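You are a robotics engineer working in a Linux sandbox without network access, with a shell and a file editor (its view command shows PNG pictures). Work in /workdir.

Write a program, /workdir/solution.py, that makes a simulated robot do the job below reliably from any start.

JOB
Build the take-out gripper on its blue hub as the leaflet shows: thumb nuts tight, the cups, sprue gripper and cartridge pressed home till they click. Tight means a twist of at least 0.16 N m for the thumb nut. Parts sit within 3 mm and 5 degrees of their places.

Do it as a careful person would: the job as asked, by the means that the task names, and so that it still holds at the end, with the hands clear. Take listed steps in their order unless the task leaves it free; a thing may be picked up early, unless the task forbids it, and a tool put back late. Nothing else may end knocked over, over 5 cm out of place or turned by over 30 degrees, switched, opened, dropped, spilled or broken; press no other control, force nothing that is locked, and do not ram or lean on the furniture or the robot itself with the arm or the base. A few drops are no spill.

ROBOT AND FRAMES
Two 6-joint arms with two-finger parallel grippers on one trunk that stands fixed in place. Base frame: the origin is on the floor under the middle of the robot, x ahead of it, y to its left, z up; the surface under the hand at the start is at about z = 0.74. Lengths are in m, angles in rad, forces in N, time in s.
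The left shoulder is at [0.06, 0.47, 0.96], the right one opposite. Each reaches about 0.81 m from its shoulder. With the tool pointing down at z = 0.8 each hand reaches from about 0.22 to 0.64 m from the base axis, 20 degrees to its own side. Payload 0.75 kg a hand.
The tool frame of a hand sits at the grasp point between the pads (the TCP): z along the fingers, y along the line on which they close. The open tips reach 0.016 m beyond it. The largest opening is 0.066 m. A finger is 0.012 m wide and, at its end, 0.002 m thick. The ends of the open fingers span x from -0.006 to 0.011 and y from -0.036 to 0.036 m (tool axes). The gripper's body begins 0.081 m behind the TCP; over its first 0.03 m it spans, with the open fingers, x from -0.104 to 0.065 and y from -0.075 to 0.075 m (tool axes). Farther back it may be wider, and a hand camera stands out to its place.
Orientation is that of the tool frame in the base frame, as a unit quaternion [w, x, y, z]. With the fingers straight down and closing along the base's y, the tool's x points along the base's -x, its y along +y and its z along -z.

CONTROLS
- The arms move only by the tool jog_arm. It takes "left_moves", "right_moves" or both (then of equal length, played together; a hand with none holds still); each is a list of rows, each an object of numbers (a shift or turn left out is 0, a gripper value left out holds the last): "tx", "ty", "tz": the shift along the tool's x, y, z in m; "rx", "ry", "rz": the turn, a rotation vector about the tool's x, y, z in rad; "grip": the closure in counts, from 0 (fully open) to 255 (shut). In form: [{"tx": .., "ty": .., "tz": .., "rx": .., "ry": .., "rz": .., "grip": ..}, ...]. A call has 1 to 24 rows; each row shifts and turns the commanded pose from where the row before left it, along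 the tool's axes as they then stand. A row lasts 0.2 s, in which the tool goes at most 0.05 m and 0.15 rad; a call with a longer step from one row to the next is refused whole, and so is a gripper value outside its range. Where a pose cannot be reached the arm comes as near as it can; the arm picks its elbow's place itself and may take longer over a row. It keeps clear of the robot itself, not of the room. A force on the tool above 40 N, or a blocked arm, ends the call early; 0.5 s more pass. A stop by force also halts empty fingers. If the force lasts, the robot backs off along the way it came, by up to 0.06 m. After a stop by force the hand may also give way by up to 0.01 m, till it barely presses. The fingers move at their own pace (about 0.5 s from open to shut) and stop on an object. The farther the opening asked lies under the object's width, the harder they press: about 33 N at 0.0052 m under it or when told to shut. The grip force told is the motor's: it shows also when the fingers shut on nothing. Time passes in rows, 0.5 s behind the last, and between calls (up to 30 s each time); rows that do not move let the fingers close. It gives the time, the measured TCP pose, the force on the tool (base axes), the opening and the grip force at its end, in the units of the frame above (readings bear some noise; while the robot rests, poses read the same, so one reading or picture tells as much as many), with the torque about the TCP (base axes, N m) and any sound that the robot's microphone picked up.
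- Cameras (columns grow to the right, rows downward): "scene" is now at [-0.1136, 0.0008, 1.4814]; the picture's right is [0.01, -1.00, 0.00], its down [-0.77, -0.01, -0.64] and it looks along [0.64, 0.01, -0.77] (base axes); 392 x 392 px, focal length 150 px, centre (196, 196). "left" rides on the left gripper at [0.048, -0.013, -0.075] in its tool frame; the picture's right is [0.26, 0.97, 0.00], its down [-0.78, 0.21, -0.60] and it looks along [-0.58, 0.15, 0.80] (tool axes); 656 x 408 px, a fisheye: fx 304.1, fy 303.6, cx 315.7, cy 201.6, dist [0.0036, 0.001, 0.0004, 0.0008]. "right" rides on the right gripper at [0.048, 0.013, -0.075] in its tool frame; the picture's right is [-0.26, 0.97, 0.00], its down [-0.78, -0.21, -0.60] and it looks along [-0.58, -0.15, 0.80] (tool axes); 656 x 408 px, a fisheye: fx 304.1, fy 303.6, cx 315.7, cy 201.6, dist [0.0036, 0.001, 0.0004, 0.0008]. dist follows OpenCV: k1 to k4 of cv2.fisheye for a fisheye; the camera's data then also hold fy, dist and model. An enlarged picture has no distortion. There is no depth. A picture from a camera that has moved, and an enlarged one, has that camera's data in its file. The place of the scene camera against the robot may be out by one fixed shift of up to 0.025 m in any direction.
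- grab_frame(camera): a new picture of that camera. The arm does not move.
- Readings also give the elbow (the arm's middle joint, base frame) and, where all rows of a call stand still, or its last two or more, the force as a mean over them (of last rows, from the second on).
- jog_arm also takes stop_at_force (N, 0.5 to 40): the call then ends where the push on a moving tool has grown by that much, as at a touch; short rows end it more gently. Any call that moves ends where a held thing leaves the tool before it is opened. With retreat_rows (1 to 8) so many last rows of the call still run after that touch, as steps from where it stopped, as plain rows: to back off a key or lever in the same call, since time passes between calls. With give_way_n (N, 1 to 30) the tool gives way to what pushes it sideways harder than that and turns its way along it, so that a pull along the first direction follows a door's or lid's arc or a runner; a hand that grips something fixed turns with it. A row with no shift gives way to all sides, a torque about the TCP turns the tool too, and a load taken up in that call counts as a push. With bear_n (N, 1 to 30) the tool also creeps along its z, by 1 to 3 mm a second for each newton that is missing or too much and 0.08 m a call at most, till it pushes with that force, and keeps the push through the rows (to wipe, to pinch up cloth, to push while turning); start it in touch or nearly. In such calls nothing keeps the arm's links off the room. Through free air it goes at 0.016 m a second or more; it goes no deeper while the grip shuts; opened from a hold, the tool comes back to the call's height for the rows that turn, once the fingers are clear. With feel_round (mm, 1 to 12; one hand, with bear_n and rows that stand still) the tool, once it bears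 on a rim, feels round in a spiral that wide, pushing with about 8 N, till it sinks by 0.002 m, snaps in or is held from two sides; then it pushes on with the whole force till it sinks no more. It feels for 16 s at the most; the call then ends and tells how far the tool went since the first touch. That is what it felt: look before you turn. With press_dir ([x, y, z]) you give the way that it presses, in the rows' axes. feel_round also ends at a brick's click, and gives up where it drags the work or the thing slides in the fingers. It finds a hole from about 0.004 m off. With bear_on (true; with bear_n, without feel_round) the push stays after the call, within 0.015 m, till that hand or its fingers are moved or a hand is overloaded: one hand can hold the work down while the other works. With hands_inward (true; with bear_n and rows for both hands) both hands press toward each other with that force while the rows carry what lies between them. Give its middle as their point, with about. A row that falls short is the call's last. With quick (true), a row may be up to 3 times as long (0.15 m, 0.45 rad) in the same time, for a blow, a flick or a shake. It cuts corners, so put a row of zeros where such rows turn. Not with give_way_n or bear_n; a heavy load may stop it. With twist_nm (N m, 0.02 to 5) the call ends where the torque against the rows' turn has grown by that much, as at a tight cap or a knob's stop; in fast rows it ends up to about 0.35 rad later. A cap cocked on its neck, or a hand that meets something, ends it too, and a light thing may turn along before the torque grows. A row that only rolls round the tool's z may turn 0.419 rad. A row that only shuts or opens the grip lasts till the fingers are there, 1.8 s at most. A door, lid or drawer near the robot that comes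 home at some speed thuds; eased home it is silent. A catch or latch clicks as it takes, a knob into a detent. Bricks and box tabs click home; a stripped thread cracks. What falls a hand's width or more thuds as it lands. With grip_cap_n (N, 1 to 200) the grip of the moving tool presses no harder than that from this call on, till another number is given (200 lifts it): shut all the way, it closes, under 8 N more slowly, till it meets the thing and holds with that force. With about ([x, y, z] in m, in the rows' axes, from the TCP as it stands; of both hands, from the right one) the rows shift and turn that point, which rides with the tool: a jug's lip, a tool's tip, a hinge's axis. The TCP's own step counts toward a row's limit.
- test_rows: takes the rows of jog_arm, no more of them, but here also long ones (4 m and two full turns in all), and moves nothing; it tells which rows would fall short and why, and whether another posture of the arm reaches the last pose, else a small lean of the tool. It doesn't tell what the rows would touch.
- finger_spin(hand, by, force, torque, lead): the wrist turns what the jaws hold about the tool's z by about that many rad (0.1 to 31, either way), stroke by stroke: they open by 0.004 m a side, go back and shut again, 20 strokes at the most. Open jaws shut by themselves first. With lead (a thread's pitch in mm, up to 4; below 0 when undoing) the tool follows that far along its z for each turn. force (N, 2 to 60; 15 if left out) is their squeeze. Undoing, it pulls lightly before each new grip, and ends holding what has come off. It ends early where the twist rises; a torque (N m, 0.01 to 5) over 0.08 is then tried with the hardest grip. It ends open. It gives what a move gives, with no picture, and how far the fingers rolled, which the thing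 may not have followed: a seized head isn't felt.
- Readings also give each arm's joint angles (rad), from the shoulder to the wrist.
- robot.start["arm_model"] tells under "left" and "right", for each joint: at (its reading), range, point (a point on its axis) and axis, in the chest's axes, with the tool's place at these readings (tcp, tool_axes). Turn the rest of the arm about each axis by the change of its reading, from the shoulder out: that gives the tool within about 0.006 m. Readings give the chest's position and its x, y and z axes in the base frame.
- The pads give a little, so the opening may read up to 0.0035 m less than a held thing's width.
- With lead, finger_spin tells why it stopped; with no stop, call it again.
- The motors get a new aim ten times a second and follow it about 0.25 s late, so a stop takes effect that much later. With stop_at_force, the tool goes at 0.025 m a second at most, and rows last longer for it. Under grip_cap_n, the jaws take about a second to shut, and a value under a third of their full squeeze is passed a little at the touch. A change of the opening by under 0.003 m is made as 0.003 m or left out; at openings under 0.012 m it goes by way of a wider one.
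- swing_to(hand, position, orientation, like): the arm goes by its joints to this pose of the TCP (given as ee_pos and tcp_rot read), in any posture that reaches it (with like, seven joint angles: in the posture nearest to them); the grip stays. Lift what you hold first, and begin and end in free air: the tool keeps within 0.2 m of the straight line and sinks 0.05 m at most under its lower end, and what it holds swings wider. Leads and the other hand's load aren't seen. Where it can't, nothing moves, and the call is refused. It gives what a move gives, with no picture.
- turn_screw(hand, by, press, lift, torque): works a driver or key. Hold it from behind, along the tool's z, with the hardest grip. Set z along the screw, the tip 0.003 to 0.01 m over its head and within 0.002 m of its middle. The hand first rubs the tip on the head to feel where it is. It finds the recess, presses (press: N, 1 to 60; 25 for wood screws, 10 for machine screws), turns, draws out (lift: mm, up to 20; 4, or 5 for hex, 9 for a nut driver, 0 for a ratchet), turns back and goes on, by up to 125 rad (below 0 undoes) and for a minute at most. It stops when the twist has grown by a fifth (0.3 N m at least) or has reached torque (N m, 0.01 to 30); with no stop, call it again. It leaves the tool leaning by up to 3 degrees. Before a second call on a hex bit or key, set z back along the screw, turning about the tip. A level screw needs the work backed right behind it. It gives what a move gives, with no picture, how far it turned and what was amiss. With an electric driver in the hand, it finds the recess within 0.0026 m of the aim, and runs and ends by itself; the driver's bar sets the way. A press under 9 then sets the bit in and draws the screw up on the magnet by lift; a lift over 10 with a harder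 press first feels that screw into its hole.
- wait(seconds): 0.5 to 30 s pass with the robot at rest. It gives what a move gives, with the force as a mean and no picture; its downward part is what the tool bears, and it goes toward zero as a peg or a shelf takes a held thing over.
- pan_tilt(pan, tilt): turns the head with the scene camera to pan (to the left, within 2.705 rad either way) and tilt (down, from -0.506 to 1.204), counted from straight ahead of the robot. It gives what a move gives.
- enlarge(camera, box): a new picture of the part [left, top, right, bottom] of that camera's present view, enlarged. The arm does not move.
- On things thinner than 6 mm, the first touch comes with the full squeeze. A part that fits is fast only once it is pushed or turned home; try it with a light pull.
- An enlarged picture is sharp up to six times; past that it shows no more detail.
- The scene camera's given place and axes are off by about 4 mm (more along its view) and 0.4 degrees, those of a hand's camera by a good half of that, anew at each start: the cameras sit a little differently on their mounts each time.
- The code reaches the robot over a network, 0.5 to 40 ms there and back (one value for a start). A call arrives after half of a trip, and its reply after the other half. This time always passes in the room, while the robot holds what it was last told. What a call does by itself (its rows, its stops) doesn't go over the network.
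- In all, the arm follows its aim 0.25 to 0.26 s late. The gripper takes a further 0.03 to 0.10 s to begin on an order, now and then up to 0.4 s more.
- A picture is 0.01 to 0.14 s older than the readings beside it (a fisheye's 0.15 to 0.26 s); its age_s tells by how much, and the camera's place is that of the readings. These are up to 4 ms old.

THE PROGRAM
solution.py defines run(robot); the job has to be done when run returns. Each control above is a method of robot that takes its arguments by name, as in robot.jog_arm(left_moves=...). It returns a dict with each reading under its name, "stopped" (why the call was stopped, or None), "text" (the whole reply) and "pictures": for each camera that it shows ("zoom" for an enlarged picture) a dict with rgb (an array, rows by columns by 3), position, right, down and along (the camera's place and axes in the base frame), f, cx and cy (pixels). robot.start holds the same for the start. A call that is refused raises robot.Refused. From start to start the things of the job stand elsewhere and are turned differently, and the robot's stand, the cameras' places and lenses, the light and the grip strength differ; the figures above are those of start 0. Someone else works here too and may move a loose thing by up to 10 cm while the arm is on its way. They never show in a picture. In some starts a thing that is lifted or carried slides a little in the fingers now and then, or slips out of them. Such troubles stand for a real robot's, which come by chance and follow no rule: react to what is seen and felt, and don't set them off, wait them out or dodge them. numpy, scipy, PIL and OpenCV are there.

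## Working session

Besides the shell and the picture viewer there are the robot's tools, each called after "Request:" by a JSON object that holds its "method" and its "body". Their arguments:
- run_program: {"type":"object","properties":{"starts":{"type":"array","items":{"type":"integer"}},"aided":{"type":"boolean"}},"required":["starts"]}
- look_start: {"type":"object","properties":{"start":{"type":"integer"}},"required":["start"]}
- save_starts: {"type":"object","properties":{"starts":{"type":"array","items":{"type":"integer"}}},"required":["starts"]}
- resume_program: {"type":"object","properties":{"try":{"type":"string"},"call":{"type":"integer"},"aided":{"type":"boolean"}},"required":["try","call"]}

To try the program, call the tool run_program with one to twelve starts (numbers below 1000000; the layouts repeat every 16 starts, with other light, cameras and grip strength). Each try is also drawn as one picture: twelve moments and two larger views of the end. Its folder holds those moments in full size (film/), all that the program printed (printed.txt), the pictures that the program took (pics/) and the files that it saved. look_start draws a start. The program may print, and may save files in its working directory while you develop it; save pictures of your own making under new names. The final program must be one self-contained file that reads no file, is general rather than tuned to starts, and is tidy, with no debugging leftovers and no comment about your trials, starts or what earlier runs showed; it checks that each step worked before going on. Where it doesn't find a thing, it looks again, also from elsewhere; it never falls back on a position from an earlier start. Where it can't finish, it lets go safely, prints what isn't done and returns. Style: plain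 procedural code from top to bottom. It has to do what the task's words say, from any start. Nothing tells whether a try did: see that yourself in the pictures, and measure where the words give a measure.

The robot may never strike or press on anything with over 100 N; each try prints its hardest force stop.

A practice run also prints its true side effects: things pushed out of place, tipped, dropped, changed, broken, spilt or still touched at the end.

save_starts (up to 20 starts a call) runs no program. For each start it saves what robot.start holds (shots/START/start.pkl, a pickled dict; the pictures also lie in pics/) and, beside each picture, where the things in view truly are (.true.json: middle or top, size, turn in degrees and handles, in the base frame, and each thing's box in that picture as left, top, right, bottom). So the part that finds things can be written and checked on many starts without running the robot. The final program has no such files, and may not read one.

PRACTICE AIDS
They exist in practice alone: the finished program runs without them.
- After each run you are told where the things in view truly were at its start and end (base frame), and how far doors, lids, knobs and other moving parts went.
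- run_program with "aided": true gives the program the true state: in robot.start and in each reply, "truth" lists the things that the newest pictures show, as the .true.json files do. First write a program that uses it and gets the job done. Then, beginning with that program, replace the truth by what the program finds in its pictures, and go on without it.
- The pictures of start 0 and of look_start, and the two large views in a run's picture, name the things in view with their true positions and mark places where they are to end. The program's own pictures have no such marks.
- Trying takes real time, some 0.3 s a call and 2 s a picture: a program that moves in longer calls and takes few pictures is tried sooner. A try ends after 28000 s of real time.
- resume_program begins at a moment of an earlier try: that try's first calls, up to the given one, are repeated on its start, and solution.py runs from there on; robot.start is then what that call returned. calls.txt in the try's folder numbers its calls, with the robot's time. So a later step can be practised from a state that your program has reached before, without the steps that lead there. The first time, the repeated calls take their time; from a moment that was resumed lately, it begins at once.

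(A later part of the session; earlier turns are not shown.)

Request:
{"method": "run_program", "body": {"starts": [4,5,6,7,8,9,10,11,12,13,14,15], "aided": true}}

```text
start 4: the program ran to its end; ended at 1331 s after 783 calls; force stops 0; side effects: none; picture: runs/026_start4/film.png
truly, at the start (base frame, m): cup rail middle [0.504, 0.17, 0.771], turned -85.0 degrees; cup rail middle [0.65, 0.05, 0.771], turned -81.0 degrees; thumb nut middle [0.581, 0.197, 0.747], turned -119.0 degrees; suction cup middle [0.498, -0.277, 0.763], turned -63.0 degrees; suction cup middle [0.527, -0.334, 0.763], turned -63.0 degrees; thumb nut middle [0.441, 0.133, 0.747], turned -128.0 degrees; suction cup middle [0.555, -0.248, 0.763], turned -63.0 degrees; suction cup middle [0.584, -0.305, 0.763], turned -63.0 degrees; sprue gripper middle [0.378, -0.165, 0.78], turned -106.0 degrees; vacuum cartridge middle [0.359, -0.231, 0.771], turned -106.0 degrees; parts block middle [0.368, -0.198, 0.749], turned -106.0 degrees; peg board middle [0.541, -0.291, 0.748], turned -63.0 degrees
truly, at the end (base frame, m): cup rail middle [0.557, -0.066, 0.837], turned -90.0 degrees; cup rail middle [0.473, -0.064, 0.837], turned -90.0 degrees; thumb nut middle [0.557, -0.065, 0.833], turned -159.0 degrees; suction cup middle [0.557, -0.109, 0.876], turned -53.0 degrees; suction cup middle [0.473, -0.108, 0.876], turned -41.0 degrees; thumb nut middle [0.473, -0.065, 0.833], turned -176.0 degrees; suction cup middle [0.473, -0.021, 0.876], turned -32.0 degrees; suction cup middle [0.557, -0.022, 0.876], turned -3.0 degrees; sprue gripper middle [0.515, -0.065, 0.828], turned -89.0 degrees; vacuum cartridge middle [0.607, -0.065, 0.819], turned -43.0 degrees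; parts block middle [0.366, -0.201, 0.749], turned -106.0 degrees; filter middle [0.485, 0.565, 0.771], turned -90.0 degrees; scrap tray middle [0.525, 0.44, 0.755], turned -90.0 degrees; filter block middle [0.485, 0.565, 0.749], turned -90.0 degrees; peg board middle [0.538, -0.291, 0.748], turned -62.0 degrees
[159] Trying again: the right hand was stopped: stopped in row 3 (right hand): the held thing left the tool; the commanded pose is now the measured one.
[783] The take-out gripper is built.

start 5: the program ran to its end; ended at 1325 s after 885 calls; force stops 0; side effects: none; picture: runs/026_start5/film.png
truly, at the start (base frame, m): cup rail middle [0.522, 0.172, 0.771], turned -102.0 degrees; cup rail middle [0.612, 0.065, 0.771], turned -78.0 degrees; thumb nut middle [0.374, 0.056, 0.747], turned -102.0 degrees; suction cup middle [0.51, -0.218, 0.763], turned -113.0 degrees; suction cup middle [0.485, -0.277, 0.763], turned -113.0 degrees; thumb nut middle [0.476, 0.037, 0.747], turned -105.0 degrees; suction cup middle [0.569, -0.243, 0.763], turned -113.0 degrees; suction cup middle [0.544, -0.302, 0.763], turned -113.0 degrees; sprue gripper middle [0.344, -0.224, 0.78], turned -72.0 degrees; vacuum cartridge middle [0.365, -0.288, 0.771], turned -72.0 degrees; parts block middle [0.355, -0.256, 0.749], turned -72.0 degrees; peg board middle [0.527, -0.26, 0.748], turned -113.0 degrees
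truly, at the end (base frame, m): cup rail middle [0.557, -0.065, 0.837], turned -91.0 degrees; cup rail middle [0.473, -0.064, 0.837], turned -90.0 degrees; thumb nut middle [0.557, -0.065, 0.833], turned -98.0 degrees; suction cup middle [0.473, -0.021, 0.876], turned -104.0 degrees; suction cup middle [0.557, -0.109, 0.876], turned -103.0 degrees; thumb nut middle [0.473, -0.065, 0.833], turned -151.0 degrees; suction cup middle [0.557, -0.022, 0.876], turned -62.0 degrees; suction cup middle [0.473, -0.108, 0.876], turned -93.0 degrees; sprue gripper middle [0.515, -0.065, 0.828], turned -90.0 degrees; vacuum cartridge middle [0.607, -0.065, 0.819], turned 8.0 degrees; parts block middle [0.354, -0.258, 0.749], turned -72.0 degrees; scrap tray middle [0.525, 0.44, 0.755], turned -90.0 degrees; filter middle [0.485, 0.565, 0.771], turned -90.0 degrees; filter block middle [0.485, 0.565, 0.749], turned -90.0 degrees; peg board middle [0.524, -0.263, 0.748], turned -114.0 degrees
[194] Trying again: the thumb nut is not where it was.
[802] Trying again: the vacuum cartridge does not show in its seat.
[813] Trying again: there is no way to take a vacuum cartridge.
[822] Trying again: there is no way to take a vacuum cartridge.
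[831] Trying again: there is no way to take a vacuum cartridge.
[840] Trying again: there is no way to take a vacuum cartridge.
[849] Trying again: there is no way to take a vacuum cartridge.
[858] Trying again: there is no way to take a vacuum cartridge.
[867] Trying again: there is no way to take a vacuum cartridge.
[876] Trying again: there is no way to take a vacuum cartridge.
[885] Trying again: there is no way to take a vacuum cartridge.
[885] Stopped: the vacuum cartridge could not be fitted. Not done: vacuum cartridge.

start 6: the program ran to its end; ended at 1410 s after 858 calls; force stops 0; side effects: none; picture: runs/026_start6/film.png
truly, at the start (base frame, m): cup rail middle [0.503, 0.13, 0.771], turned -92.0 degrees; cup rail middle [0.668, 0.081, 0.771], turned -118.0 degrees; thumb nut middle [0.344, 0.132, 0.747], turned -102.0 degrees; suction cup middle [0.547, -0.226, 0.763], turned -90.0 degrees; suction cup middle [0.547, -0.29, 0.763], turned -90.0 degrees; thumb nut middle [0.443, 0.088, 0.747], turned -80.0 degrees; suction cup middle [0.611, -0.226, 0.763], turned -90.0 degrees; suction cup middle [0.611, -0.29, 0.763], turned -90.0 degrees; sprue gripper middle [0.346, -0.192, 0.78], turned -107.0 degrees; vacuum cartridge middle [0.326, -0.257, 0.771], turned -107.0 degrees; parts block middle [0.336, -0.225, 0.749], turned -107.0 degrees; peg board middle [0.579, -0.258, 0.748], turned -90.0 degrees
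truly, at the end (base frame, m): cup rail middle [0.557, -0.065, 0.837], turned -90.0 degrees; cup rail middle [0.473, -0.065, 0.837], turned -90.0 degrees; thumb nut middle [0.557, -0.065, 0.833], turned -108.0 degrees; suction cup middle [0.473, -0.021, 0.876], turned -68.0 degrees; suction cup middle [0.558, -0.278, 0.762], turned -58.0 degrees; thumb nut middle [0.473, -0.065, 0.833], turned -140.0 degrees; suction cup middle [0.557, -0.021, 0.876], turned -99.0 degrees; sprue gripper middle [0.346, -0.192, 0.78], turned -107.0 degrees; vacuum cartridge middle [0.326, -0.257, 0.771], turned -107.0 degrees; parts block middle [0.336, -0.225, 0.749], turned -107.0 degrees; filter middle [0.485, 0.565, 0.771], turned -90.0 degrees; scrap tray middle [0.525, 0.44, 0.755], turned -90.0 degrees; filter block middle [0.485, 0.565, 0.749], turned -90.0 degrees; peg board middle [0.577, -0.256, 0.748], turned -89.0 degrees
[661] Trying again: the suction cup has left the fingers.
[685] Trying again: the suction cup has left the fingers.
[739] Trying again: the suction cup is not where it was.
[752] Trying again: the suction cup is not where it was.
[765] Trying again: the suction cup is not where it was.
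[778] Trying again: the suction cup is not where it was.
[791] Trying again: the suction cup is not where it was.
[804] Trying again: the suction cup is not where it was.
[817] Trying again: the suction cup is not where it was.
[830] Trying again: the suction cup is not where it was.
[843] Trying again: the suction cup is not where it was.
[856] Trying again: the suction cup is not where it was.
[858] Stopped: the suction cup could not be fitted. Not done: suction cup, sprue gripper, vacuum cartridge.

start 7: the program ran to its end; ended at 1537 s after 1001 calls; force stops 0; side effects: none; picture: runs/026_start7/film.png
truly, at the start (base frame, m): cup rail middle [0.537, 0.129, 0.771], turned -105.0 degrees; cup rail middle [0.657, 0.116, 0.771], turned -101.0 degrees; thumb nut middle [0.412, 0.097, 0.747], turned -62.0 degrees; suction cup middle [0.504, -0.291, 0.763], turned -70.0 degrees; suction cup middle [0.526, -0.352, 0.763], turned -70.0 degrees; thumb nut middle [0.546, 0.032, 0.747], turned -102.0 degrees; suction cup middle [0.565, -0.27, 0.763], turned -70.0 degrees; suction cup middle [0.586, -0.33, 0.763], turned -70.0 degrees; sprue gripper middle [0.402, -0.226, 0.78], turned -107.0 degrees; vacuum cartridge middle [0.383, -0.291, 0.771], turned -107.0 degrees; parts block middle [0.392, -0.258, 0.749], turned -107.0 degrees; peg board middle [0.545, -0.311, 0.748], turned -70.0 degrees
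truly, at the end (base frame, m): cup rail middle [0.557, -0.064, 0.837], turned -89.0 degrees; cup rail middle [0.473, -0.064, 0.837], turned -90.0 degrees; thumb nut middle [0.557, -0.065, 0.833], turned -65.0 degrees; suction cup middle [0.473, -0.021, 0.876], turned -51.0 degrees; suction cup middle [0.557, -0.108, 0.876], turned -51.0 degrees; thumb nut middle [0.473, -0.065, 0.833], turned -110.0 degrees; suction cup middle [0.557, -0.021, 0.876], turned -82.0 degrees; suction cup middle [0.65, -0.3, 0.752], turned 32.0 degrees; sprue gripper middle [0.402, -0.226, 0.78], turned -107.0 degrees; vacuum cartridge middle [0.383, -0.291, 0.771], turned -107.0 degrees; parts block middle [0.392, -0.258, 0.749], turned -107.0 degrees; filter middle [0.485, 0.565, 0.771], turned -90.0 degrees; scrap tray middle [0.525, 0.44, 0.755], turned -90.0 degrees; filter block middle [0.485, 0.565, 0.749], turned -90.0 degrees; peg board middle [0.543, -0.313, 0.748], turned -70.0 degrees; clogged filter middle [0.615, 0.565, 0.765], turned -90.0 degrees
[79] Trying again: the left hand was stopped: stopped in row 4 (left hand): the held thing left the tool; the commanded pose is now the measured one.
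[771] Trying again: the suction cup has left the fingers.
[791] Trying again: the suction cup is not where it was.
[806] Trying again: the suction cup is not where it was.
[855] Trying again: the suction cup is not where it was.
[870] Trying again: the suction cup is not where it was.
[885] Trying again: the suction cup is not where it was.
[900] Trying again: the suction cup is not where it was.
[915] Trying again: the suction cup is not where it was.
[930] Trying again: the suction cup is not where it was.
[952] Trying again: the suction cup is not where it was.
[970] Trying again: there is no way to take a suction cup.
[984] Trying again: the suction cup is not where it was.
[999] Trying again: the suction cup is not where it was.
[1001] Stopped: the suction cup could not be fitted. Not done: suction cup, sprue gripper, vacuum cartridge.

start 8: the program ran to its end; ended at 1497 s after 999 calls; force stops 0; side effects: none; picture: runs/026_start8/film.png
truly, at the start (base frame, m): cup rail middle [0.538, 0.093, 0.771], turned -84.0 degrees; cup rail middle [0.637, 0.049, 0.771], turned -63.0 degrees; thumb nut middle [0.508, 0.22, 0.747], turned -116.0 degrees; suction cup middle [0.486, -0.291, 0.763], turned -92.0 degrees; suction cup middle [0.484, -0.355, 0.763], turned -92.0 degrees; thumb nut middle [0.415, 0.098, 0.747], turned -71.0 degrees; suction cup middle [0.55, -0.293, 0.763], turned -92.0 degrees; suction cup middle [0.548, -0.357, 0.763], turned -92.0 degrees; sprue gripper middle [0.391, -0.166, 0.78], turned -80.0 degrees; vacuum cartridge middle [0.404, -0.233, 0.771], turned -80.0 degrees; parts block middle [0.397, -0.2, 0.749], turned -80.0 degrees; peg board middle [0.517, -0.324, 0.748], turned -92.0 degrees
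truly, at the end (base frame, m): cup rail middle [0.557, -0.064, 0.837], turned -89.0 degrees; cup rail middle [0.473, -0.064, 0.837], turned -90.0 degrees; thumb nut middle [0.473, -0.065, 0.833], turned -154.0 degrees; suction cup middle [0.473, -0.021, 0.876], turned -72.0 degrees; suction cup middle [0.473, -0.108, 0.876], turned -62.0 degrees; thumb nut middle [0.557, -0.065, 0.833], turned -69.0 degrees; suction cup middle [0.557, -0.021, 0.876], turned -32.0 degrees; suction cup middle [0.557, -0.108, 0.876], turned -72.0 degrees; sprue gripper middle [0.515, -0.065, 0.828], turned -90.0 degrees; vacuum cartridge middle [0.607, -0.065, 0.819], turned -12.0 degrees; parts block middle [0.397, -0.201, 0.749], turned -79.0 degrees; scrap tray middle [0.525, 0.44, 0.755], turned -90.0 degrees; peg board middle [0.516, -0.325, 0.748], turned -92.0 degrees; filter block middle [0.485, 0.565, 0.749], turned -90.0 degrees
[655] Trying again: the fingers missed the thumb nut on its stud.
[916] Trying again: the vacuum cartridge does not show in its seat.
[927] Trying again: there is no way to take a vacuum cartridge.
[936] Trying again: there is no way to take a vacuum cartridge.
[945] Trying again: there is no way to take a vacuum cartridge.
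[954] Trying again: there is no way to take a vacuum cartridge.
[963] Trying again: there is no way to take a vacuum cartridge.
[972] Trying again: there is no way to take a vacuum cartridge.
[981] Trying again: there is no way to take a vacuum cartridge.
[990] Trying again: there is no way to take a vacuum cartridge.
[999] Trying again: there is no way to take a vacuum cartridge.
[999] Stopped: the vacuum cartridge could not be fitted. Not done: vacuum cartridge.

start 9: the program ran to its end; ended at 1509 s after 964 calls; force stops 0; side effects: none; picture: runs/026_start9/film.png
truly, at the start (base frame, m): cup rail middle [0.532, 0.111, 0.771], turned -111.0 degrees; cup rail middle [0.617, 0.146, 0.771], turned -102.0 degrees; thumb nut middle [0.392, 0.114, 0.747], turned -57.0 degrees; suction cup middle [0.54, -0.211, 0.763], turned -122.0 degrees; suction cup middle [0.506, -0.265, 0.763], turned -122.0 degrees; thumb nut middle [0.466, 0.13, 0.747], turned -57.0 degrees; suction cup middle [0.594, -0.244, 0.763], turned -122.0 degrees; suction cup middle [0.56, -0.299, 0.763], turned -122.0 degrees; sprue gripper middle [0.38, -0.183, 0.78], turned -118.0 degrees; vacuum cartridge middle [0.348, -0.243, 0.771], turned -118.0 degrees; parts block middle [0.364, -0.213, 0.749], turned -118.0 degrees; peg board middle [0.55, -0.255, 0.748], turned -122.0 degrees
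truly, at the end (base frame, m): cup rail middle [0.557, -0.064, 0.837], turned -90.0 degrees; cup rail middle [0.473, -0.064, 0.837], turned -90.0 degrees; thumb nut middle [0.557, -0.065, 0.833], turned -122.0 degrees; suction cup middle [0.473, -0.021, 0.876], turned -101.0 degrees; suction cup middle [0.473, -0.108, 0.876], turned -104.0 degrees; thumb nut middle [0.473, -0.065, 0.833], turned -92.0 degrees; suction cup middle [0.557, -0.021, 0.876], turned -131.0 degrees; suction cup middle [0.557, -0.108, 0.876], turned -112.0 degrees; sprue gripper middle [0.515, -0.065, 0.828], turned -90.0 degrees; vacuum cartridge middle [0.607, -0.065, 0.819], turned -38.0 degrees; parts block middle [0.364, -0.215, 0.749], turned -117.0 degrees; scrap tray middle [0.525, 0.44, 0.755], turned -90.0 degrees; filter block middle [0.485, 0.565, 0.749], turned -90.0 degrees; peg board middle [0.547, -0.256, 0.748], turned -123.0 degrees
[886] Trying again: the vacuum cartridge does not show in its seat.
[895] Trying again: there is no way to take a vacuum cartridge.
[902] Trying again: there is no way to take a vacuum cartridge.
[909] Trying again: there is no way to take a vacuum cartridge.
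[916] Trying again: there is no way to take a vacuum cartridge.
[923] Trying again: there is no way to take a vacuum cartridge.
[930] Trying again: there is no way to take a vacuum cartridge.
[949] Trying again: no loose vacuum cartridge was found.
[957] Trying again: there is no way to take a vacuum cartridge.
[964] Trying again: there is no way to take a vacuum cartridge.
[964] Stopped: the vacuum cartridge could not be fitted. Not done: vacuum cartridge.

start 10: the program ran to its end; ended at 1471 s after 987 calls; force stops 0; side effects: none; picture: runs/026_start10/film.png
truly, at the start (base frame, m): cup rail middle [0.519, 0.171, 0.771], turned -104.0 degrees; cup rail middle [0.638, 0.063, 0.771], turned -117.0 degrees; thumb nut middle [0.391, 0.087, 0.747], turned -90.0 degrees; suction cup middle [0.506, -0.303, 0.763], turned -53.0 degrees; suction cup middle [0.544, -0.354, 0.763], turned -53.0 degrees; thumb nut middle [0.495, 0.059, 0.747], turned -125.0 degrees; suction cup middle [0.557, -0.265, 0.763], turned -53.0 degrees; suction cup middle [0.595, -0.316, 0.763], turned -53.0 degrees; sprue gripper middle [0.344, -0.195, 0.78], turned -61.0 degrees; vacuum cartridge middle [0.377, -0.255, 0.771], turned -61.0 degrees; parts block middle [0.361, -0.225, 0.749], turned -61.0 degrees; peg board middle [0.551, -0.31, 0.748], turned -53.0 degrees
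truly, at the end (base frame, m): cup rail middle [0.557, -0.065, 0.837], turned -90.0 degrees; cup rail middle [0.473, -0.065, 0.837], turned -90.0 degrees; thumb nut middle [0.557, -0.065, 0.833], turned -108.0 degrees; suction cup middle [0.553, -0.109, 0.878], turned -38.0 degrees; suction cup middle [0.473, -0.109, 0.876], turned -21.0 degrees; thumb nut middle [0.473, -0.065, 0.833], turned -159.0 degrees; suction cup middle [0.473, -0.022, 0.876], turned -24.0 degrees; suction cup middle [0.557, -0.021, 0.876], turned -62.0 degrees; sprue gripper middle [0.515, -0.065, 0.828], turned -90.0 degrees; vacuum cartridge middle [0.709, -0.051, 0.749], turned -40.0 degrees; parts block middle [0.361, -0.225, 0.749], turned -60.0 degrees; filter middle [0.485, 0.565, 0.771], turned -90.0 degrees; scrap tray middle [0.525, 0.44, 0.755], turned -90.0 degrees; filter block middle [0.485, 0.565, 0.749], turned -90.0 degrees; peg board middle [0.55, -0.312, 0.748], turned -53.0 degrees
[358] Trying again: the thumb nut does not show in its seat.
[889] Trying again: the vacuum cartridge did not click.
[902] Trying again: there is no way to take a vacuum cartridge.
[911] Trying again: there is no way to take a vacuum cartridge.
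[920] Trying again: there is no way to take a vacuum cartridge.
[929] Trying again: there is no way to take a vacuum cartridge.
[938] Trying again: there is no way to take a vacuum cartridge.
[947] Trying again: there is no way to take a vacuum cartridge.
[956] Trying again: there is no way to take a vacuum cartridge.
[977] Trying again: no loose vacuum cartridge was found.
[987] Trying again: there is no way to take a vacuum cartridge.
[987] Stopped: the vacuum cartridge could not be fitted. Not done: vacuum cartridge.

start 11: the program ran to its end; ended at 1660 s after 1102 calls; force stops 0; side effects: none; picture: runs/026_start11/film.png
truly, at the start (base frame, m): cup rail middle [0.51, 0.091, 0.771], turned -84.0 degrees; cup rail middle [0.616, 0.019, 0.771], turned -90.0 degrees; thumb nut middle [0.338, 0.078, 0.747], turned -66.0 degrees; suction cup middle [0.47, -0.197, 0.763], turned -85.0 degrees; suction cup middle [0.476, -0.261, 0.763], turned -85.0 degrees; thumb nut middle [0.45, 0.098, 0.747], turned -123.0 degrees; suction cup middle [0.539, -0.255, 0.763], turned -85.0 degrees; sprue gripper middle [0.341, -0.208, 0.78], turned -88.0 degrees; vacuum cartridge middle [0.343, -0.276, 0.771], turned -88.0 degrees; parts block middle [0.342, -0.242, 0.749], turned -88.0 degrees; peg board middle [0.504, -0.226, 0.748], turned -85.0 degrees
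truly, at the end (base frame, m): cup rail middle [0.557, -0.066, 0.837], turned -90.0 degrees; cup rail middle [0.473, -0.064, 0.837], turned -90.0 degrees; thumb nut middle [0.557, -0.065, 0.833], turned -72.0 degrees; suction cup middle [0.473, -0.021, 0.876], turned -75.0 degrees; suction cup middle [0.473, -0.108, 0.876], turned -76.0 degrees; thumb nut middle [0.473, -0.065, 0.833], turned -169.0 degrees; suction cup middle [0.557, -0.022, 0.876], turned -26.0 degrees; sprue gripper middle [0.515, -0.065, 0.828], turned -90.0 degrees; vacuum cartridge middle [0.349, -0.288, 0.776], turned -81.0 degrees; parts block middle [0.342, -0.246, 0.749], turned -89.0 degrees; filter middle [0.485, 0.565, 0.771], turned -90.0 degrees; scrap tray middle [0.525, 0.44, 0.755], turned -90.0 degrees; filter block middle [0.485, 0.565, 0.749], turned -90.0 degrees; peg board middle [0.502, -0.228, 0.748], turned -85.0 degrees; clogged filter middle [0.615, 0.565, 0.765], turned -90.0 degrees
[858] Trying again: the vacuum cartridge would not enter its seat.
[990] Trying again: the vacuum cartridge would not enter its seat.
[1010] Trying again: the vacuum cartridge is not where it was.
[1023] Trying again: the vacuum cartridge is not where it was.
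[1036] Trying again: the vacuum cartridge is not where it was.
[1049] Trying again: the vacuum cartridge is not where it was.
[1062] Trying again: the vacuum cartridge is not where it was.
[1075] Trying again: the vacuum cartridge is not where it was.
[1088] Trying again: the vacuum cartridge is not where it was.
[1101] Trying again: the vacuum cartridge is not where it was.
[1102] Stopped: the vacuum cartridge could not be fitted. Not done: vacuum cartridge.

start 12: the program ran to its end; ended at 44 s after 34 calls; force stops 0; side effects: none; picture: runs/026_start12/film.png
truly, at the start (base frame, m): cup rail middle [0.537, 0.135, 0.771], turned -96.0 degrees; cup rail middle [0.616, 0.133, 0.771], turned -92.0 degrees; thumb nut middle [0.48, 0.184, 0.747], turned -74.0 degrees; suction cup middle [0.543, -0.195, 0.763], turned -104.0 degrees; suction cup middle [0.527, -0.257, 0.763], turned -104.0 degrees; thumb nut middle [0.38, 0.04, 0.747], turned -58.0 degrees; suction cup middle [0.605, -0.211, 0.763], turned -104.0 degrees; suction cup middle [0.589, -0.273, 0.763], turned -104.0 degrees; sprue gripper middle [0.359, -0.115, 0.78], turned -81.0 degrees; vacuum cartridge middle [0.369, -0.182, 0.771], turned -81.0 degrees; parts block middle [0.364, -0.149, 0.749], turned -81.0 degrees; peg board middle [0.566, -0.234, 0.748], turned -104.0 degrees
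truly, at the end (base frame, m): cup rail middle [0.537, 0.135, 0.771], turned -96.0 degrees; cup rail middle [0.616, 0.133, 0.771], turned -92.0 degrees; thumb nut middle [0.48, 0.184, 0.747], turned -74.0 degrees; suction cup middle [0.543, -0.195, 0.763], turned -104.0 degrees; suction cup middle [0.527, -0.257, 0.763], turned -104.0 degrees; thumb nut middle [0.38, 0.04, 0.747], turned -58.0 degrees; suction cup middle [0.605, -0.211, 0.763], turned -104.0 degrees; suction cup middle [0.589, -0.273, 0.763], turned -104.0 degrees; sprue gripper middle [0.359, -0.115, 0.78], turned -81.0 degrees; vacuum cartridge middle [0.369, -0.182, 0.771], turned -81.0 degrees; filter middle [0.485, 0.565, 0.771], turned -90.0 degrees; scrap tray middle [0.525, 0.44, 0.755], turned -90.0 degrees; parts block middle [0.364, -0.149, 0.749], turned -81.0 degrees; filter block middle [0.485, 0.565, 0.749], turned -90.0 degrees; peg board middle [0.566, -0.234, 0.748], turned -104.0 degrees
[32] Stopped: the left camera does not make out the hub. Not done: cup rail, cup rail, thumb nut, thumb nut, suction cup, suction cup, suction cup, suction cup, sprue gripper, vacuum cartridge.

start 13: the program ran to its end; ended at 1256 s after 753 calls; force stops 0; side effects: none; picture: runs/026_start13/film.png
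truly, at the start (base frame, m): cup rail middle [0.533, 0.111, 0.771], turned -87.0 degrees; cup rail middle [0.588, 0.175, 0.771], turned -98.0 degrees; thumb nut middle [0.413, 0.111, 0.747], turned -58.0 degrees; suction cup middle [0.535, -0.262, 0.763], turned -110.0 degrees; suction cup middle [0.513, -0.322, 0.763], turned -110.0 degrees; thumb nut middle [0.366, -0.009, 0.747], turned -105.0 degrees; suction cup middle [0.595, -0.284, 0.763], turned -110.0 degrees; suction cup middle [0.573, -0.345, 0.763], turned -110.0 degrees; sprue gripper middle [0.395, -0.227, 0.78], turned -120.0 degrees; vacuum cartridge middle [0.362, -0.286, 0.771], turned -120.0 degrees; parts block middle [0.378, -0.256, 0.749], turned -120.0 degrees
truly, at the end (base frame, m): cup rail middle [0.557, -0.065, 0.837], turned -90.0 degrees; cup rail middle [0.473, -0.064, 0.837], turned -90.0 degrees; thumb nut middle [0.473, -0.065, 0.833], turned -108.0 degrees; suction cup middle [0.473, -0.021, 0.876], turned -83.0 degrees; suction cup middle [0.557, -0.108, 0.876], turned -89.0 degrees; thumb nut middle [0.557, -0.065, 0.833], turned -120.0 degrees; suction cup middle [0.557, -0.021, 0.876], turned -50.0 degrees; suction cup middle [0.473, -0.108, 0.876], turned -83.0 degrees; sprue gripper middle [0.515, -0.065, 0.828], turned -89.0 degrees; vacuum cartridge middle [0.607, -0.065, 0.819], turned -171.0 degrees; parts block middle [0.377, -0.256, 0.749], turned -120.0 degrees; filter middle [0.485, 0.565, 0.771], turned -90.0 degrees; scrap tray middle [0.525, 0.44, 0.755], turned -90.0 degrees; filter block middle [0.485, 0.565, 0.749], turned -90.0 degrees; peg board middle [0.55, -0.303, 0.748], turned -111.0 degrees; clogged filter middle [0.615, 0.565, 0.765], turned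 -90.0 degrees
[753] The take-out gripper is built.

start 14: the program ran to its end; ended at 1913 s after 1085 calls; force stops 0; side effects: none; picture: runs/026_start14/film.png
truly, at the start (base frame, m): cup rail middle [0.498, 0.121, 0.771], turned -90.0 degrees; cup rail middle [0.587, 0.087, 0.771], turned -95.0 degrees; thumb nut middle [0.559, 0.195, 0.747], turned -65.0 degrees; suction cup middle [0.515, -0.299, 0.763], turned -73.0 degrees; suction cup middle [0.534, -0.36, 0.763], turned -73.0 degrees; thumb nut middle [0.342, -0.007, 0.747], turned -112.0 degrees; suction cup middle [0.577, -0.28, 0.763], turned -73.0 degrees; suction cup middle [0.595, -0.341, 0.763], turned -73.0 degrees; sprue gripper middle [0.432, -0.208, 0.78], turned -101.0 degrees; vacuum cartridge middle [0.419, -0.275, 0.771], turned -101.0 degrees; parts block middle [0.425, -0.241, 0.749], turned -101.0 degrees; peg board middle [0.555, -0.32, 0.748], turned -73.0 degrees; gripper leaflet middle [0.757, 0.052, 0.873], turned -93.0 degrees
truly, at the end (base frame, m): cup rail middle [0.557, -0.065, 0.837], turned -89.0 degrees; cup rail middle [0.473, -0.065, 0.837], turned -90.0 degrees; thumb nut middle [0.473, -0.065, 0.833], turned -121.0 degrees; suction cup middle [0.473, -0.109, 0.876], turned -55.0 degrees; suction cup middle [0.557, -0.109, 0.876], turned -54.0 degrees; thumb nut middle [0.557, -0.065, 0.833], turned -137.0 degrees; suction cup middle [0.557, -0.022, 0.876], turned -83.0 degrees; suction cup middle [0.473, -0.022, 0.876], turned -45.0 degrees; sprue gripper middle [0.515, -0.065, 0.828], turned -90.0 degrees; vacuum cartridge middle [0.416, -0.284, 0.776], turned -109.0 degrees; parts block middle [0.424, -0.243, 0.749], turned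 -101.0 degrees; scrap tray middle [0.525, 0.44, 0.755], turned -90.0 degrees; filter middle [0.485, 0.565, 0.771], turned -90.0 degrees; filter block middle [0.485, 0.565, 0.749], turned -90.0 degrees; peg board middle [0.554, -0.319, 0.748], turned -74.0 degrees
[853] Trying again: the vacuum cartridge would not enter its seat.
[884] Trying again: the vacuum cartridge is not where it was.
[909] Trying again: the vacuum cartridge is not where it was.
[934] Trying again: the vacuum cartridge is not where it was.
[959] Trying again: the vacuum cartridge is not where it was.
[984] Trying again: the vacuum cartridge is not where it was.
[1010] Trying again: the vacuum cartridge is not where it was.
[1034] Trying again: the vacuum cartridge is not where it was.
[1058] Trying again: the vacuum cartridge is not where it was.
[1083] Trying again: the vacuum cartridge is not where it was.
[1085] Stopped: the vacuum cartridge could not be fitted. Not done: vacuum cartridge.

start 15: the program ran to its end; ended at 1233 s after 781 calls; force stops 0; side effects: none; picture: runs/026_start15/film.png
truly, at the start (base frame, m): cup rail middle [0.407, 0.139, 0.771], turned -101.0 degrees; cup rail middle [0.584, 0.076, 0.771], turned -58.0 degrees; thumb nut middle [0.475, 0.187, 0.747], turned -112.0 degrees; thumb nut middle [0.352, 0.001, 0.747], turned -84.0 degrees; suction cup middle [0.64, -0.284, 0.763], turned -105.0 degrees; suction cup middle [0.624, -0.346, 0.763], turned -105.0 degrees; sprue gripper middle [0.418, -0.215, 0.78], turned -54.0 degrees; vacuum cartridge middle [0.458, -0.27, 0.771], turned -54.0 degrees
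truly, at the end (base frame, m): cup rail middle [0.557, -0.064, 0.837], turned -90.0 degrees; cup rail middle [0.473, -0.066, 0.837], turned -90.0 degrees; thumb nut middle [0.473, -0.065, 0.833], turned -168.0 degrees; suction cup middle [0.557, -0.108, 0.876], turned -85.0 degrees; suction cup middle [0.473, -0.109, 0.876], turned -84.0 degrees; thumb nut middle [0.557, -0.065, 0.833], turned -90.0 degrees; suction cup middle [0.557, -0.021, 0.876], turned -104.0 degrees; suction cup middle [0.473, -0.022, 0.876], turned -64.0 degrees; sprue gripper middle [0.515, -0.065, 0.828], turned -90.0 degrees; vacuum cartridge middle [0.607, -0.065, 0.819], turned 16.0 degrees; parts block middle [0.437, -0.243, 0.749], turned -54.0 degrees; scrap tray middle [0.525, 0.44, 0.755], turned -90.0 degrees; filter block middle [0.485, 0.565, 0.749], turned -90.0 degrees; peg board middle [0.597, -0.307, 0.748], turned -104.0 degrees; clogged filter middle [0.615, 0.565, 0.765], turned -90.0 degrees
[338] Trying again: the thumb nut does not show in its seat.
[781] The take-out gripper is built.
```

```bash
cd /workdir
for s in 4 5 6 7 8 9 10 11 13 14 15; do grep END runs/026_start$s/dbg.txt; done; cut -c1-200 runs/026_start12/dbg.txt | grep -v found; ls runs/026_start12
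```

```text
END 783 real 1248 cpu 121
END 885 real 1292 cpu 132
END 858 real 1293 cpu 115
END 1001 real 1399 cpu 139
END 999 real 1419 cpu 133
END 964 real 1437 cpu 119
END 987 real 1415 cpu 125
END 1102 real 1645 cpu 124
END 753 real 1190 cpu 94
END 1085 real 1650 cpu 133
END 781 real 1160 cpu 94
  [12] find hub 0.95 [531.27 -70.41   4.22  -0.16   0.12  -0.1 ]
  [21] survey 14
  [24] fingers 0.96 [-0.41 -1.03  2.09  0.05  0.07  0.24] cast [-0.02  0.02  0.  ]
  [26] hub 0.35 [ 0.34  6.39  8.14  4.69 -5.4  -1.92]
  [28] hub 0.13 [-4.22 -0.13 -1.19  0.51  0.35 -2.82]
  [30] hub 0.15 [-17.09  11.39 -20.8   -1.77  -1.1   -1.76]
  [32] hub 0.17 [-7.31 11.65 -3.89  1.1  -0.2  -4.35]
left map [0. 0. 0. 0. 0. 0. 0. 0. 0. 0. 0. 0.]
SAY [32] Stopped: the left camera does not make out the hub. Not done: cup rail, cup rail, thumb nut, thumb nut, suction cup, suction cup, suction cup, suction cup, sprue gripper, vacuum cartridge.
END 34 real 111 cpu 18
calls.txt
d0012_find.jpg
d0021_survey.jpg
d0024_fingers.jpg
d0026_hub.jpg
d0028_hub.jpg
d0030_hub.jpg
d0032_hub.jpg
dbg.txt
film
film.png
log.pkl
pics
printed.txt
solution.py
v0021.pkl
```

```bash
cd /workdir && cat dev/mont.py; python3 dev/mont.py 3 440 runs/026_start12/d0024* runs/026_start12/d0026* runs/026_start12/d0028* runs/026_start12/d0030* runs/026_start12/d0032* runs/026_start12/d0012*; grep -h "hub 0\.\|map" runs/02[56]_start*/dbg.txt | grep -v "find" | awk '/map/{print} /\] hub/{ if (prev !~ /\] hub/) print } {prev=$0}' | cut -c1-120 | head -70
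```

```text
import sys
from PIL import Image, ImageDraw
def mont(files,out='/workdir/pics/m.png',cols=3,w=520,rot=True):
    ims=[]
    for f in files:
        im=Image.open(f).convert('RGB') if isinstance(f,str) else Image.fromarray(f)
        im=im.resize((w,int(im.height*w/im.width)),Image.LANCZOS)
        if isinstance(f,str): ImageDraw.Draw(im).text((3,3),f.split('/')[-1],fill=(255,0,255))
        ims.append(im)
    rows=[ims[i:i+cols] for i in range(0,len(ims),cols)]
    H=sum(max(i.height for i in r) for r in rows)
    W=Image.new('RGB',(w*cols,H)); y=0
    for r in rows:
        for k,i in enumerate(r): W.paste(i,(k*w,y))
        y+=max(i.height for i in r)
    W.save(out)
if __name__=='__main__':
    mont(sys.argv[3:],cols=int(sys.argv[1]),w=int(sys.argv[2]))
  [22] hub 0.85 [-6.75 -5.3   0.68  0.67 -0.53 -0.01]
left map [  2.4   -3.98   0.55  11.23   0.37   1.98  13.06 -14.83 -12.98   0.08   0.62   0.2 ]
  [35] hub 0.89 [  5.08 -10.87  -1.94  -1.94   1.25  -0.59]
right map [ 10.86 -13.64   2.15  -2.76   1.7   -0.5   32.59  19.89 -25.28  -2.44   1.51  -0.39]
  [22] hub 0.90 [ 1.51  5.16 -0.88 -1.01 -2.2  -0.86]
left map [ -7.29   7.03  -0.14 -13.04   1.31   0.6  -24.9  -41.73  34.31   0.81   2.34  -0.54]
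  [35] hub 0.38 [-3.09  3.17 -1.67 -0.93 -2.77 -1.89]
right map [ -1.95  16.11  -0.06   2.59   1.41   0.66 -27.1  -17.49 -24.99   0.2    0.42  -0.39]
  [22] hub 0.97 [14.31 -4.69  0.7  -0.25  2.97  3.01]
left map [ -6.41  -0.27  -0.2    3.74   2.26   1.64   3.35  45.03 -56.63  -1.68   2.15   0.89]
  [35] hub 0.97 [11.78 11.44 -3.78 -0.83 -0.49  1.1 ]
right map [-16.71  -5.27   1.39  -2.28   1.28  -0.69  17.77 -14.46   9.55  -1.28   1.88   0.15]
  [22] hub 0.91 [ 0.82  4.35  0.45  0.77  2.45 -0.56]
left map [10.03 -0.63 -0.29  3.02  1.42 -5.58 14.22 45.15  3.33  3.28  1.06 -0.06]
  [35] hub 0.91 [ 0.26 -0.43 -0.6   1.88 -0.88 -1.01]
right map [ -7.41   2.08  -0.67  10.33  -0.96   0.09 -34.68 -19.68   7.28   0.27   0.62   0.11]
  [26] hub 0.93 [-10.66  11.39   2.93   2.37   1.31  -0.63]
left map [ 26.86   4.82   0.29  14.3   -1.07   4.84  48.36  15.92 -10.42  -2.56  -0.24   0.17]
  [39] hub 0.43 [  4.38 -10.72   0.37   0.25  -3.34   3.65]
right map [ 16.05  -9.04  -0.02  -7.68  -5.09  13.12  17.75 -13.87  49.37   0.96   0.02   0.76]
  [26] hub 0.89 [-4.59 -9.66  0.66  3.82  0.22 -1.37]
left map [ 10.09   1.43   1.37  24.53  -2.57  11.03  76.69  -9.47 -15.31  -3.28  -1.77   0.24]
  [39] hub 0.94 [10.09 -4.62 -1.38  2.48 -0.28 -1.63]
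right map [-12.41  -5.22  -2.04  11.31   0.48  -3.99 -48.79  -8.46   3.27  -0.68   1.54   0.05]
  [26] hub 0.35 [ 0.34  6.39  8.14  4.69 -5.4  -1.92]
left map [0. 0. 0. 0. 0. 0. 0. 0. 0. 0. 0. 0.]
  [26] hub 0.92 [ 12.68 -11.1   -4.44   2.72  -0.09   0.29]
left map [ -9.89   9.24   0.9   16.18  -0.33  -2.33  45.98  -4.36 -32.86   4.73   1.05   0.51]
  [39] hub 0.97 [10.31 12.39 -2.42  0.03  0.09  0.42]
right map [-17.4    0.4    0.21   5.5    2.18  -3.59  -0.    -2.19  13.41  -0.62   1.52   0.21]
  [22] hub 0.90 [12.44 11.66 -0.38 -0.75  0.67  1.93]
left map [  0.09  14.36   0.88   1.95   0.72   7.63  -8.38   3.11 -34.12  -3.51  -0.57   0.54]
  [35] hub 0.90 [-5.36  5.49  1.43 -3.45  1.86 -1.79]
right map [ 13.68   1.6    0.06 -14.7    1.02  -0.68  66.32  33.5  -68.04   0.54   0.69  -1.07]
  [26] hub 0.86 [ 3.65 -7.24  1.95 -0.98  1.05  2.58]
left map [ -7.27  -6.52   0.42  -1.53   2.03   4.88 -11.26   9.88 -41.99  -3.6    0.25   0.66]
  [39] hub 0.94 [11.61 -0.09 -0.15  0.8   1.91  1.57]
right map [ -6.02  -2.78  -0.29   2.76   3.01  -2.14 -15.33  29.06  36.86  -0.04   0.44   0.57]
  [22] hub 0.95 [ 13.2  -10.05  -2.98   0.89   1.14   1.68]
left map [-12.43   1.82   0.66   1.46  -0.78   0.14  14.52  16.29 -33.47   3.46   3.36   0.52]
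  [35] hub 0.88 [14.58  8.21 -0.43  0.95  1.46 -2.78]
right map [-14.47   1.23  -0.11  -0.22  -0.96   7.08 -17.79  16.21 -41.09   0.56   0.1   -0.64]
  [26] hub 0.95 [17.08  9.01 -2.77 -0.43 -0.47 -1.94]
left map [-8.   18.74 -0.25  0.02  0.2   1.39 -8.69 -9.54 35.09 -0.61  0.91 -0.55]
  [39] hub 0.97 [-11.57  20.25   2.1    1.41  -0.84  -1.79]
right map [-12.4   24.51  -0.03   8.9    0.47   1.05 -28.05 -17.79 -11.44   0.05  -0.14  -0.18]
  [22] hub 0.88 [-1.11 -7.25 -0.24 -1.14 -0.36 -0.7 ]
left map [ -8.73  -8.37  -0.41  -3.01  -0.97   0.49 -24.11  -5.11  20.05   1.73   2.54  -0.31]
  [35] hub 0.94 [ 6.37 -1.65 -1.17 -0.84 -0.16 -0.2 ]
right map [ -0.43  -8.26   1.21  -1.68  -2.45   9.11  19.08  -7.86 -13.05   0.83  -1.62  -0.2 ]
  [26] hub 0.91 [  3.2  -10.33   0.55   0.39   0.35   6.62]
left map [  -6.59   -3.45   -0.95   12.15    0.44   -0.51    9.59    3.88 -129.03   -0.07    0.92    2.02]
  [39] hub 0.96 [11.7   1.47 -4.08 -3.85 -0.36  1.53]
right map [ -1.2  -19.88   0.2  -14.75   2.44  -7.89  76.24   4.35 -18.83  -0.86  -0.45  -0.3 ]
  [26] hub 0.95 [ 1.77 23.56  1.41 -0.2   0.76  0.62]
left map [ 17.8   16.78  -0.69   6.52   1.7   -1.02   0.48  11.98 -18.69  -1.52   0.8    0.29]
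  [39] hub 0.36 [-21.61   2.25 -11.85   0.01  -0.27  -2.71]
right map [  2.73  20.18   2.31  12.26  11.23  -8.49 -27.12 -40.36 -10.4   -2.34   1.76  -0.15]
  [22] hub 0.96 [-7.88 11.32  2.3   0.19  0.14 -2.91]
left map [14.86  2.73 -1.98  0.73  0.36 -4.35  5.07  4.8  48.76 -0.69  1.73 -0.76]
  [35] hub 0.31 [-6.17 -1.   -9.06  0.49 -2.32 -1.86]
right map [  0.74   4.23  -1.09   3.54   7.39 -13.57 -18.57 -42.08 -18.36  -1.24   1.2   -0.29]
```

View /workdir/pics/m.png

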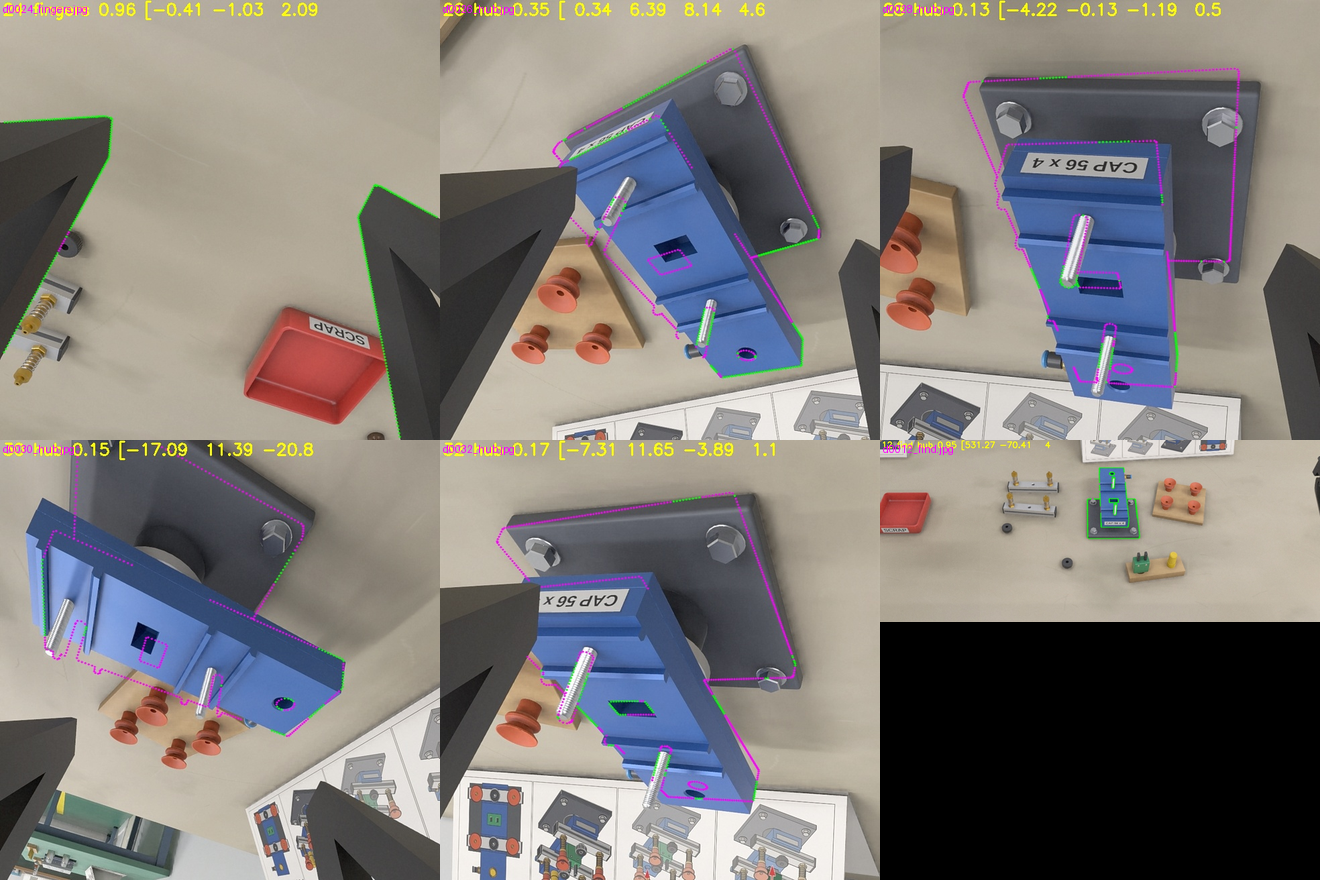

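```bash
cd /workdir && ls runs/026_start12/pics | head -30; cat dev/off.py; cat runs/026_start12/pics/$(ls runs/026_start12/pics | grep json | tail -1) | head -30; head -30 runs/026_start12/calls.txt | cut -c1-150; du -sh runs; df -h /workdir | tail -1
```

```text
000_left.json
000_left.png
000_right.json
000_right.png
000_scene.json
000_scene.png
004_scene.json
004_scene.png
005_zoom.json
005_zoom.png
006_zoom.json
006_zoom.png
007_zoom.json
007_zoom.png
008_zoom.json
008_zoom.png
009_zoom.json
009_zoom.png
010_zoom.json
010_zoom.png
011_zoom.json
011_zoom.png
012_zoom.json
012_zoom.png
013_scene.json
013_scene.png
014_zoom.json
014_zoom.png
015_zoom.json
015_zoom.png
import sys,glob,pickle,time; sys.path.insert(0,'/workdir/dev')
for f in sorted(glob.glob('/workdir/src/[1-5]*.py')): exec(compile(open(f).read(),f,'exec'))
np.set_printoptions(precision=2,suppress=True,linewidth=170)
class R0:
    def __init__(s,n=0): s.start=pickle.load(open(f'/workdir/shots/{n}/start.pkl','rb'))
def arms(n=0):
    r=R0(n); A={h:make_arm(r,h) for h in('left','right')}
    for a in A.values(): a['base']=inv(upright([0.515,-0.065,0.74]))
    return A
def reach(a,T): return norm(T[:3,3]-WRIST*T[:3,2]-shoulder(a))
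{"position": [0.3164, 0.0677, 0.9258], "right": [0.3762, 0.9174, -0.1301], "down": [0.4215, -0.0443, 0.9058], "along": [0.8252, -0.3956, -0.4033], "f": 854.6, "cx": 423.7, "cy": 478.7, "age_s": 0.238}1 1.9 s swing_to
2 3.6 s swing_to
3 4.7 s pan_tilt
4 4.7 s grab_frame
5 4.8 s enlarge
6 4.8 s enlarge
7 4.8 s enlarge
8 4.8 s enlarge
9 4.8 s enlarge
10 4.8 s enlarge
11 4.9 s enlarge
12 4.9 s enlarge
13 7.3 s grab_frame
14 7.3 s enlarge
15 7.4 s enlarge
16 7.4 s enlarge
17 7.4 s enlarge
18 7.4 s enlarge
19 7.4 s enlarge
20 7.5 s enlarge
21 7.5 s enlarge
22 21.7 s jog_arm
23 24.6 s jog_arm
24 24.7 s enlarge
25 27.7 s jog_arm
26 27.7 s enlarge
27 29.9 s jog_arm
28 29.9 s enlarge
29 33.1 s jog_arm
30 33.1 s enlarge
2.9G	runs
/dev/vda        252G  4.4G   77G   6% /
```

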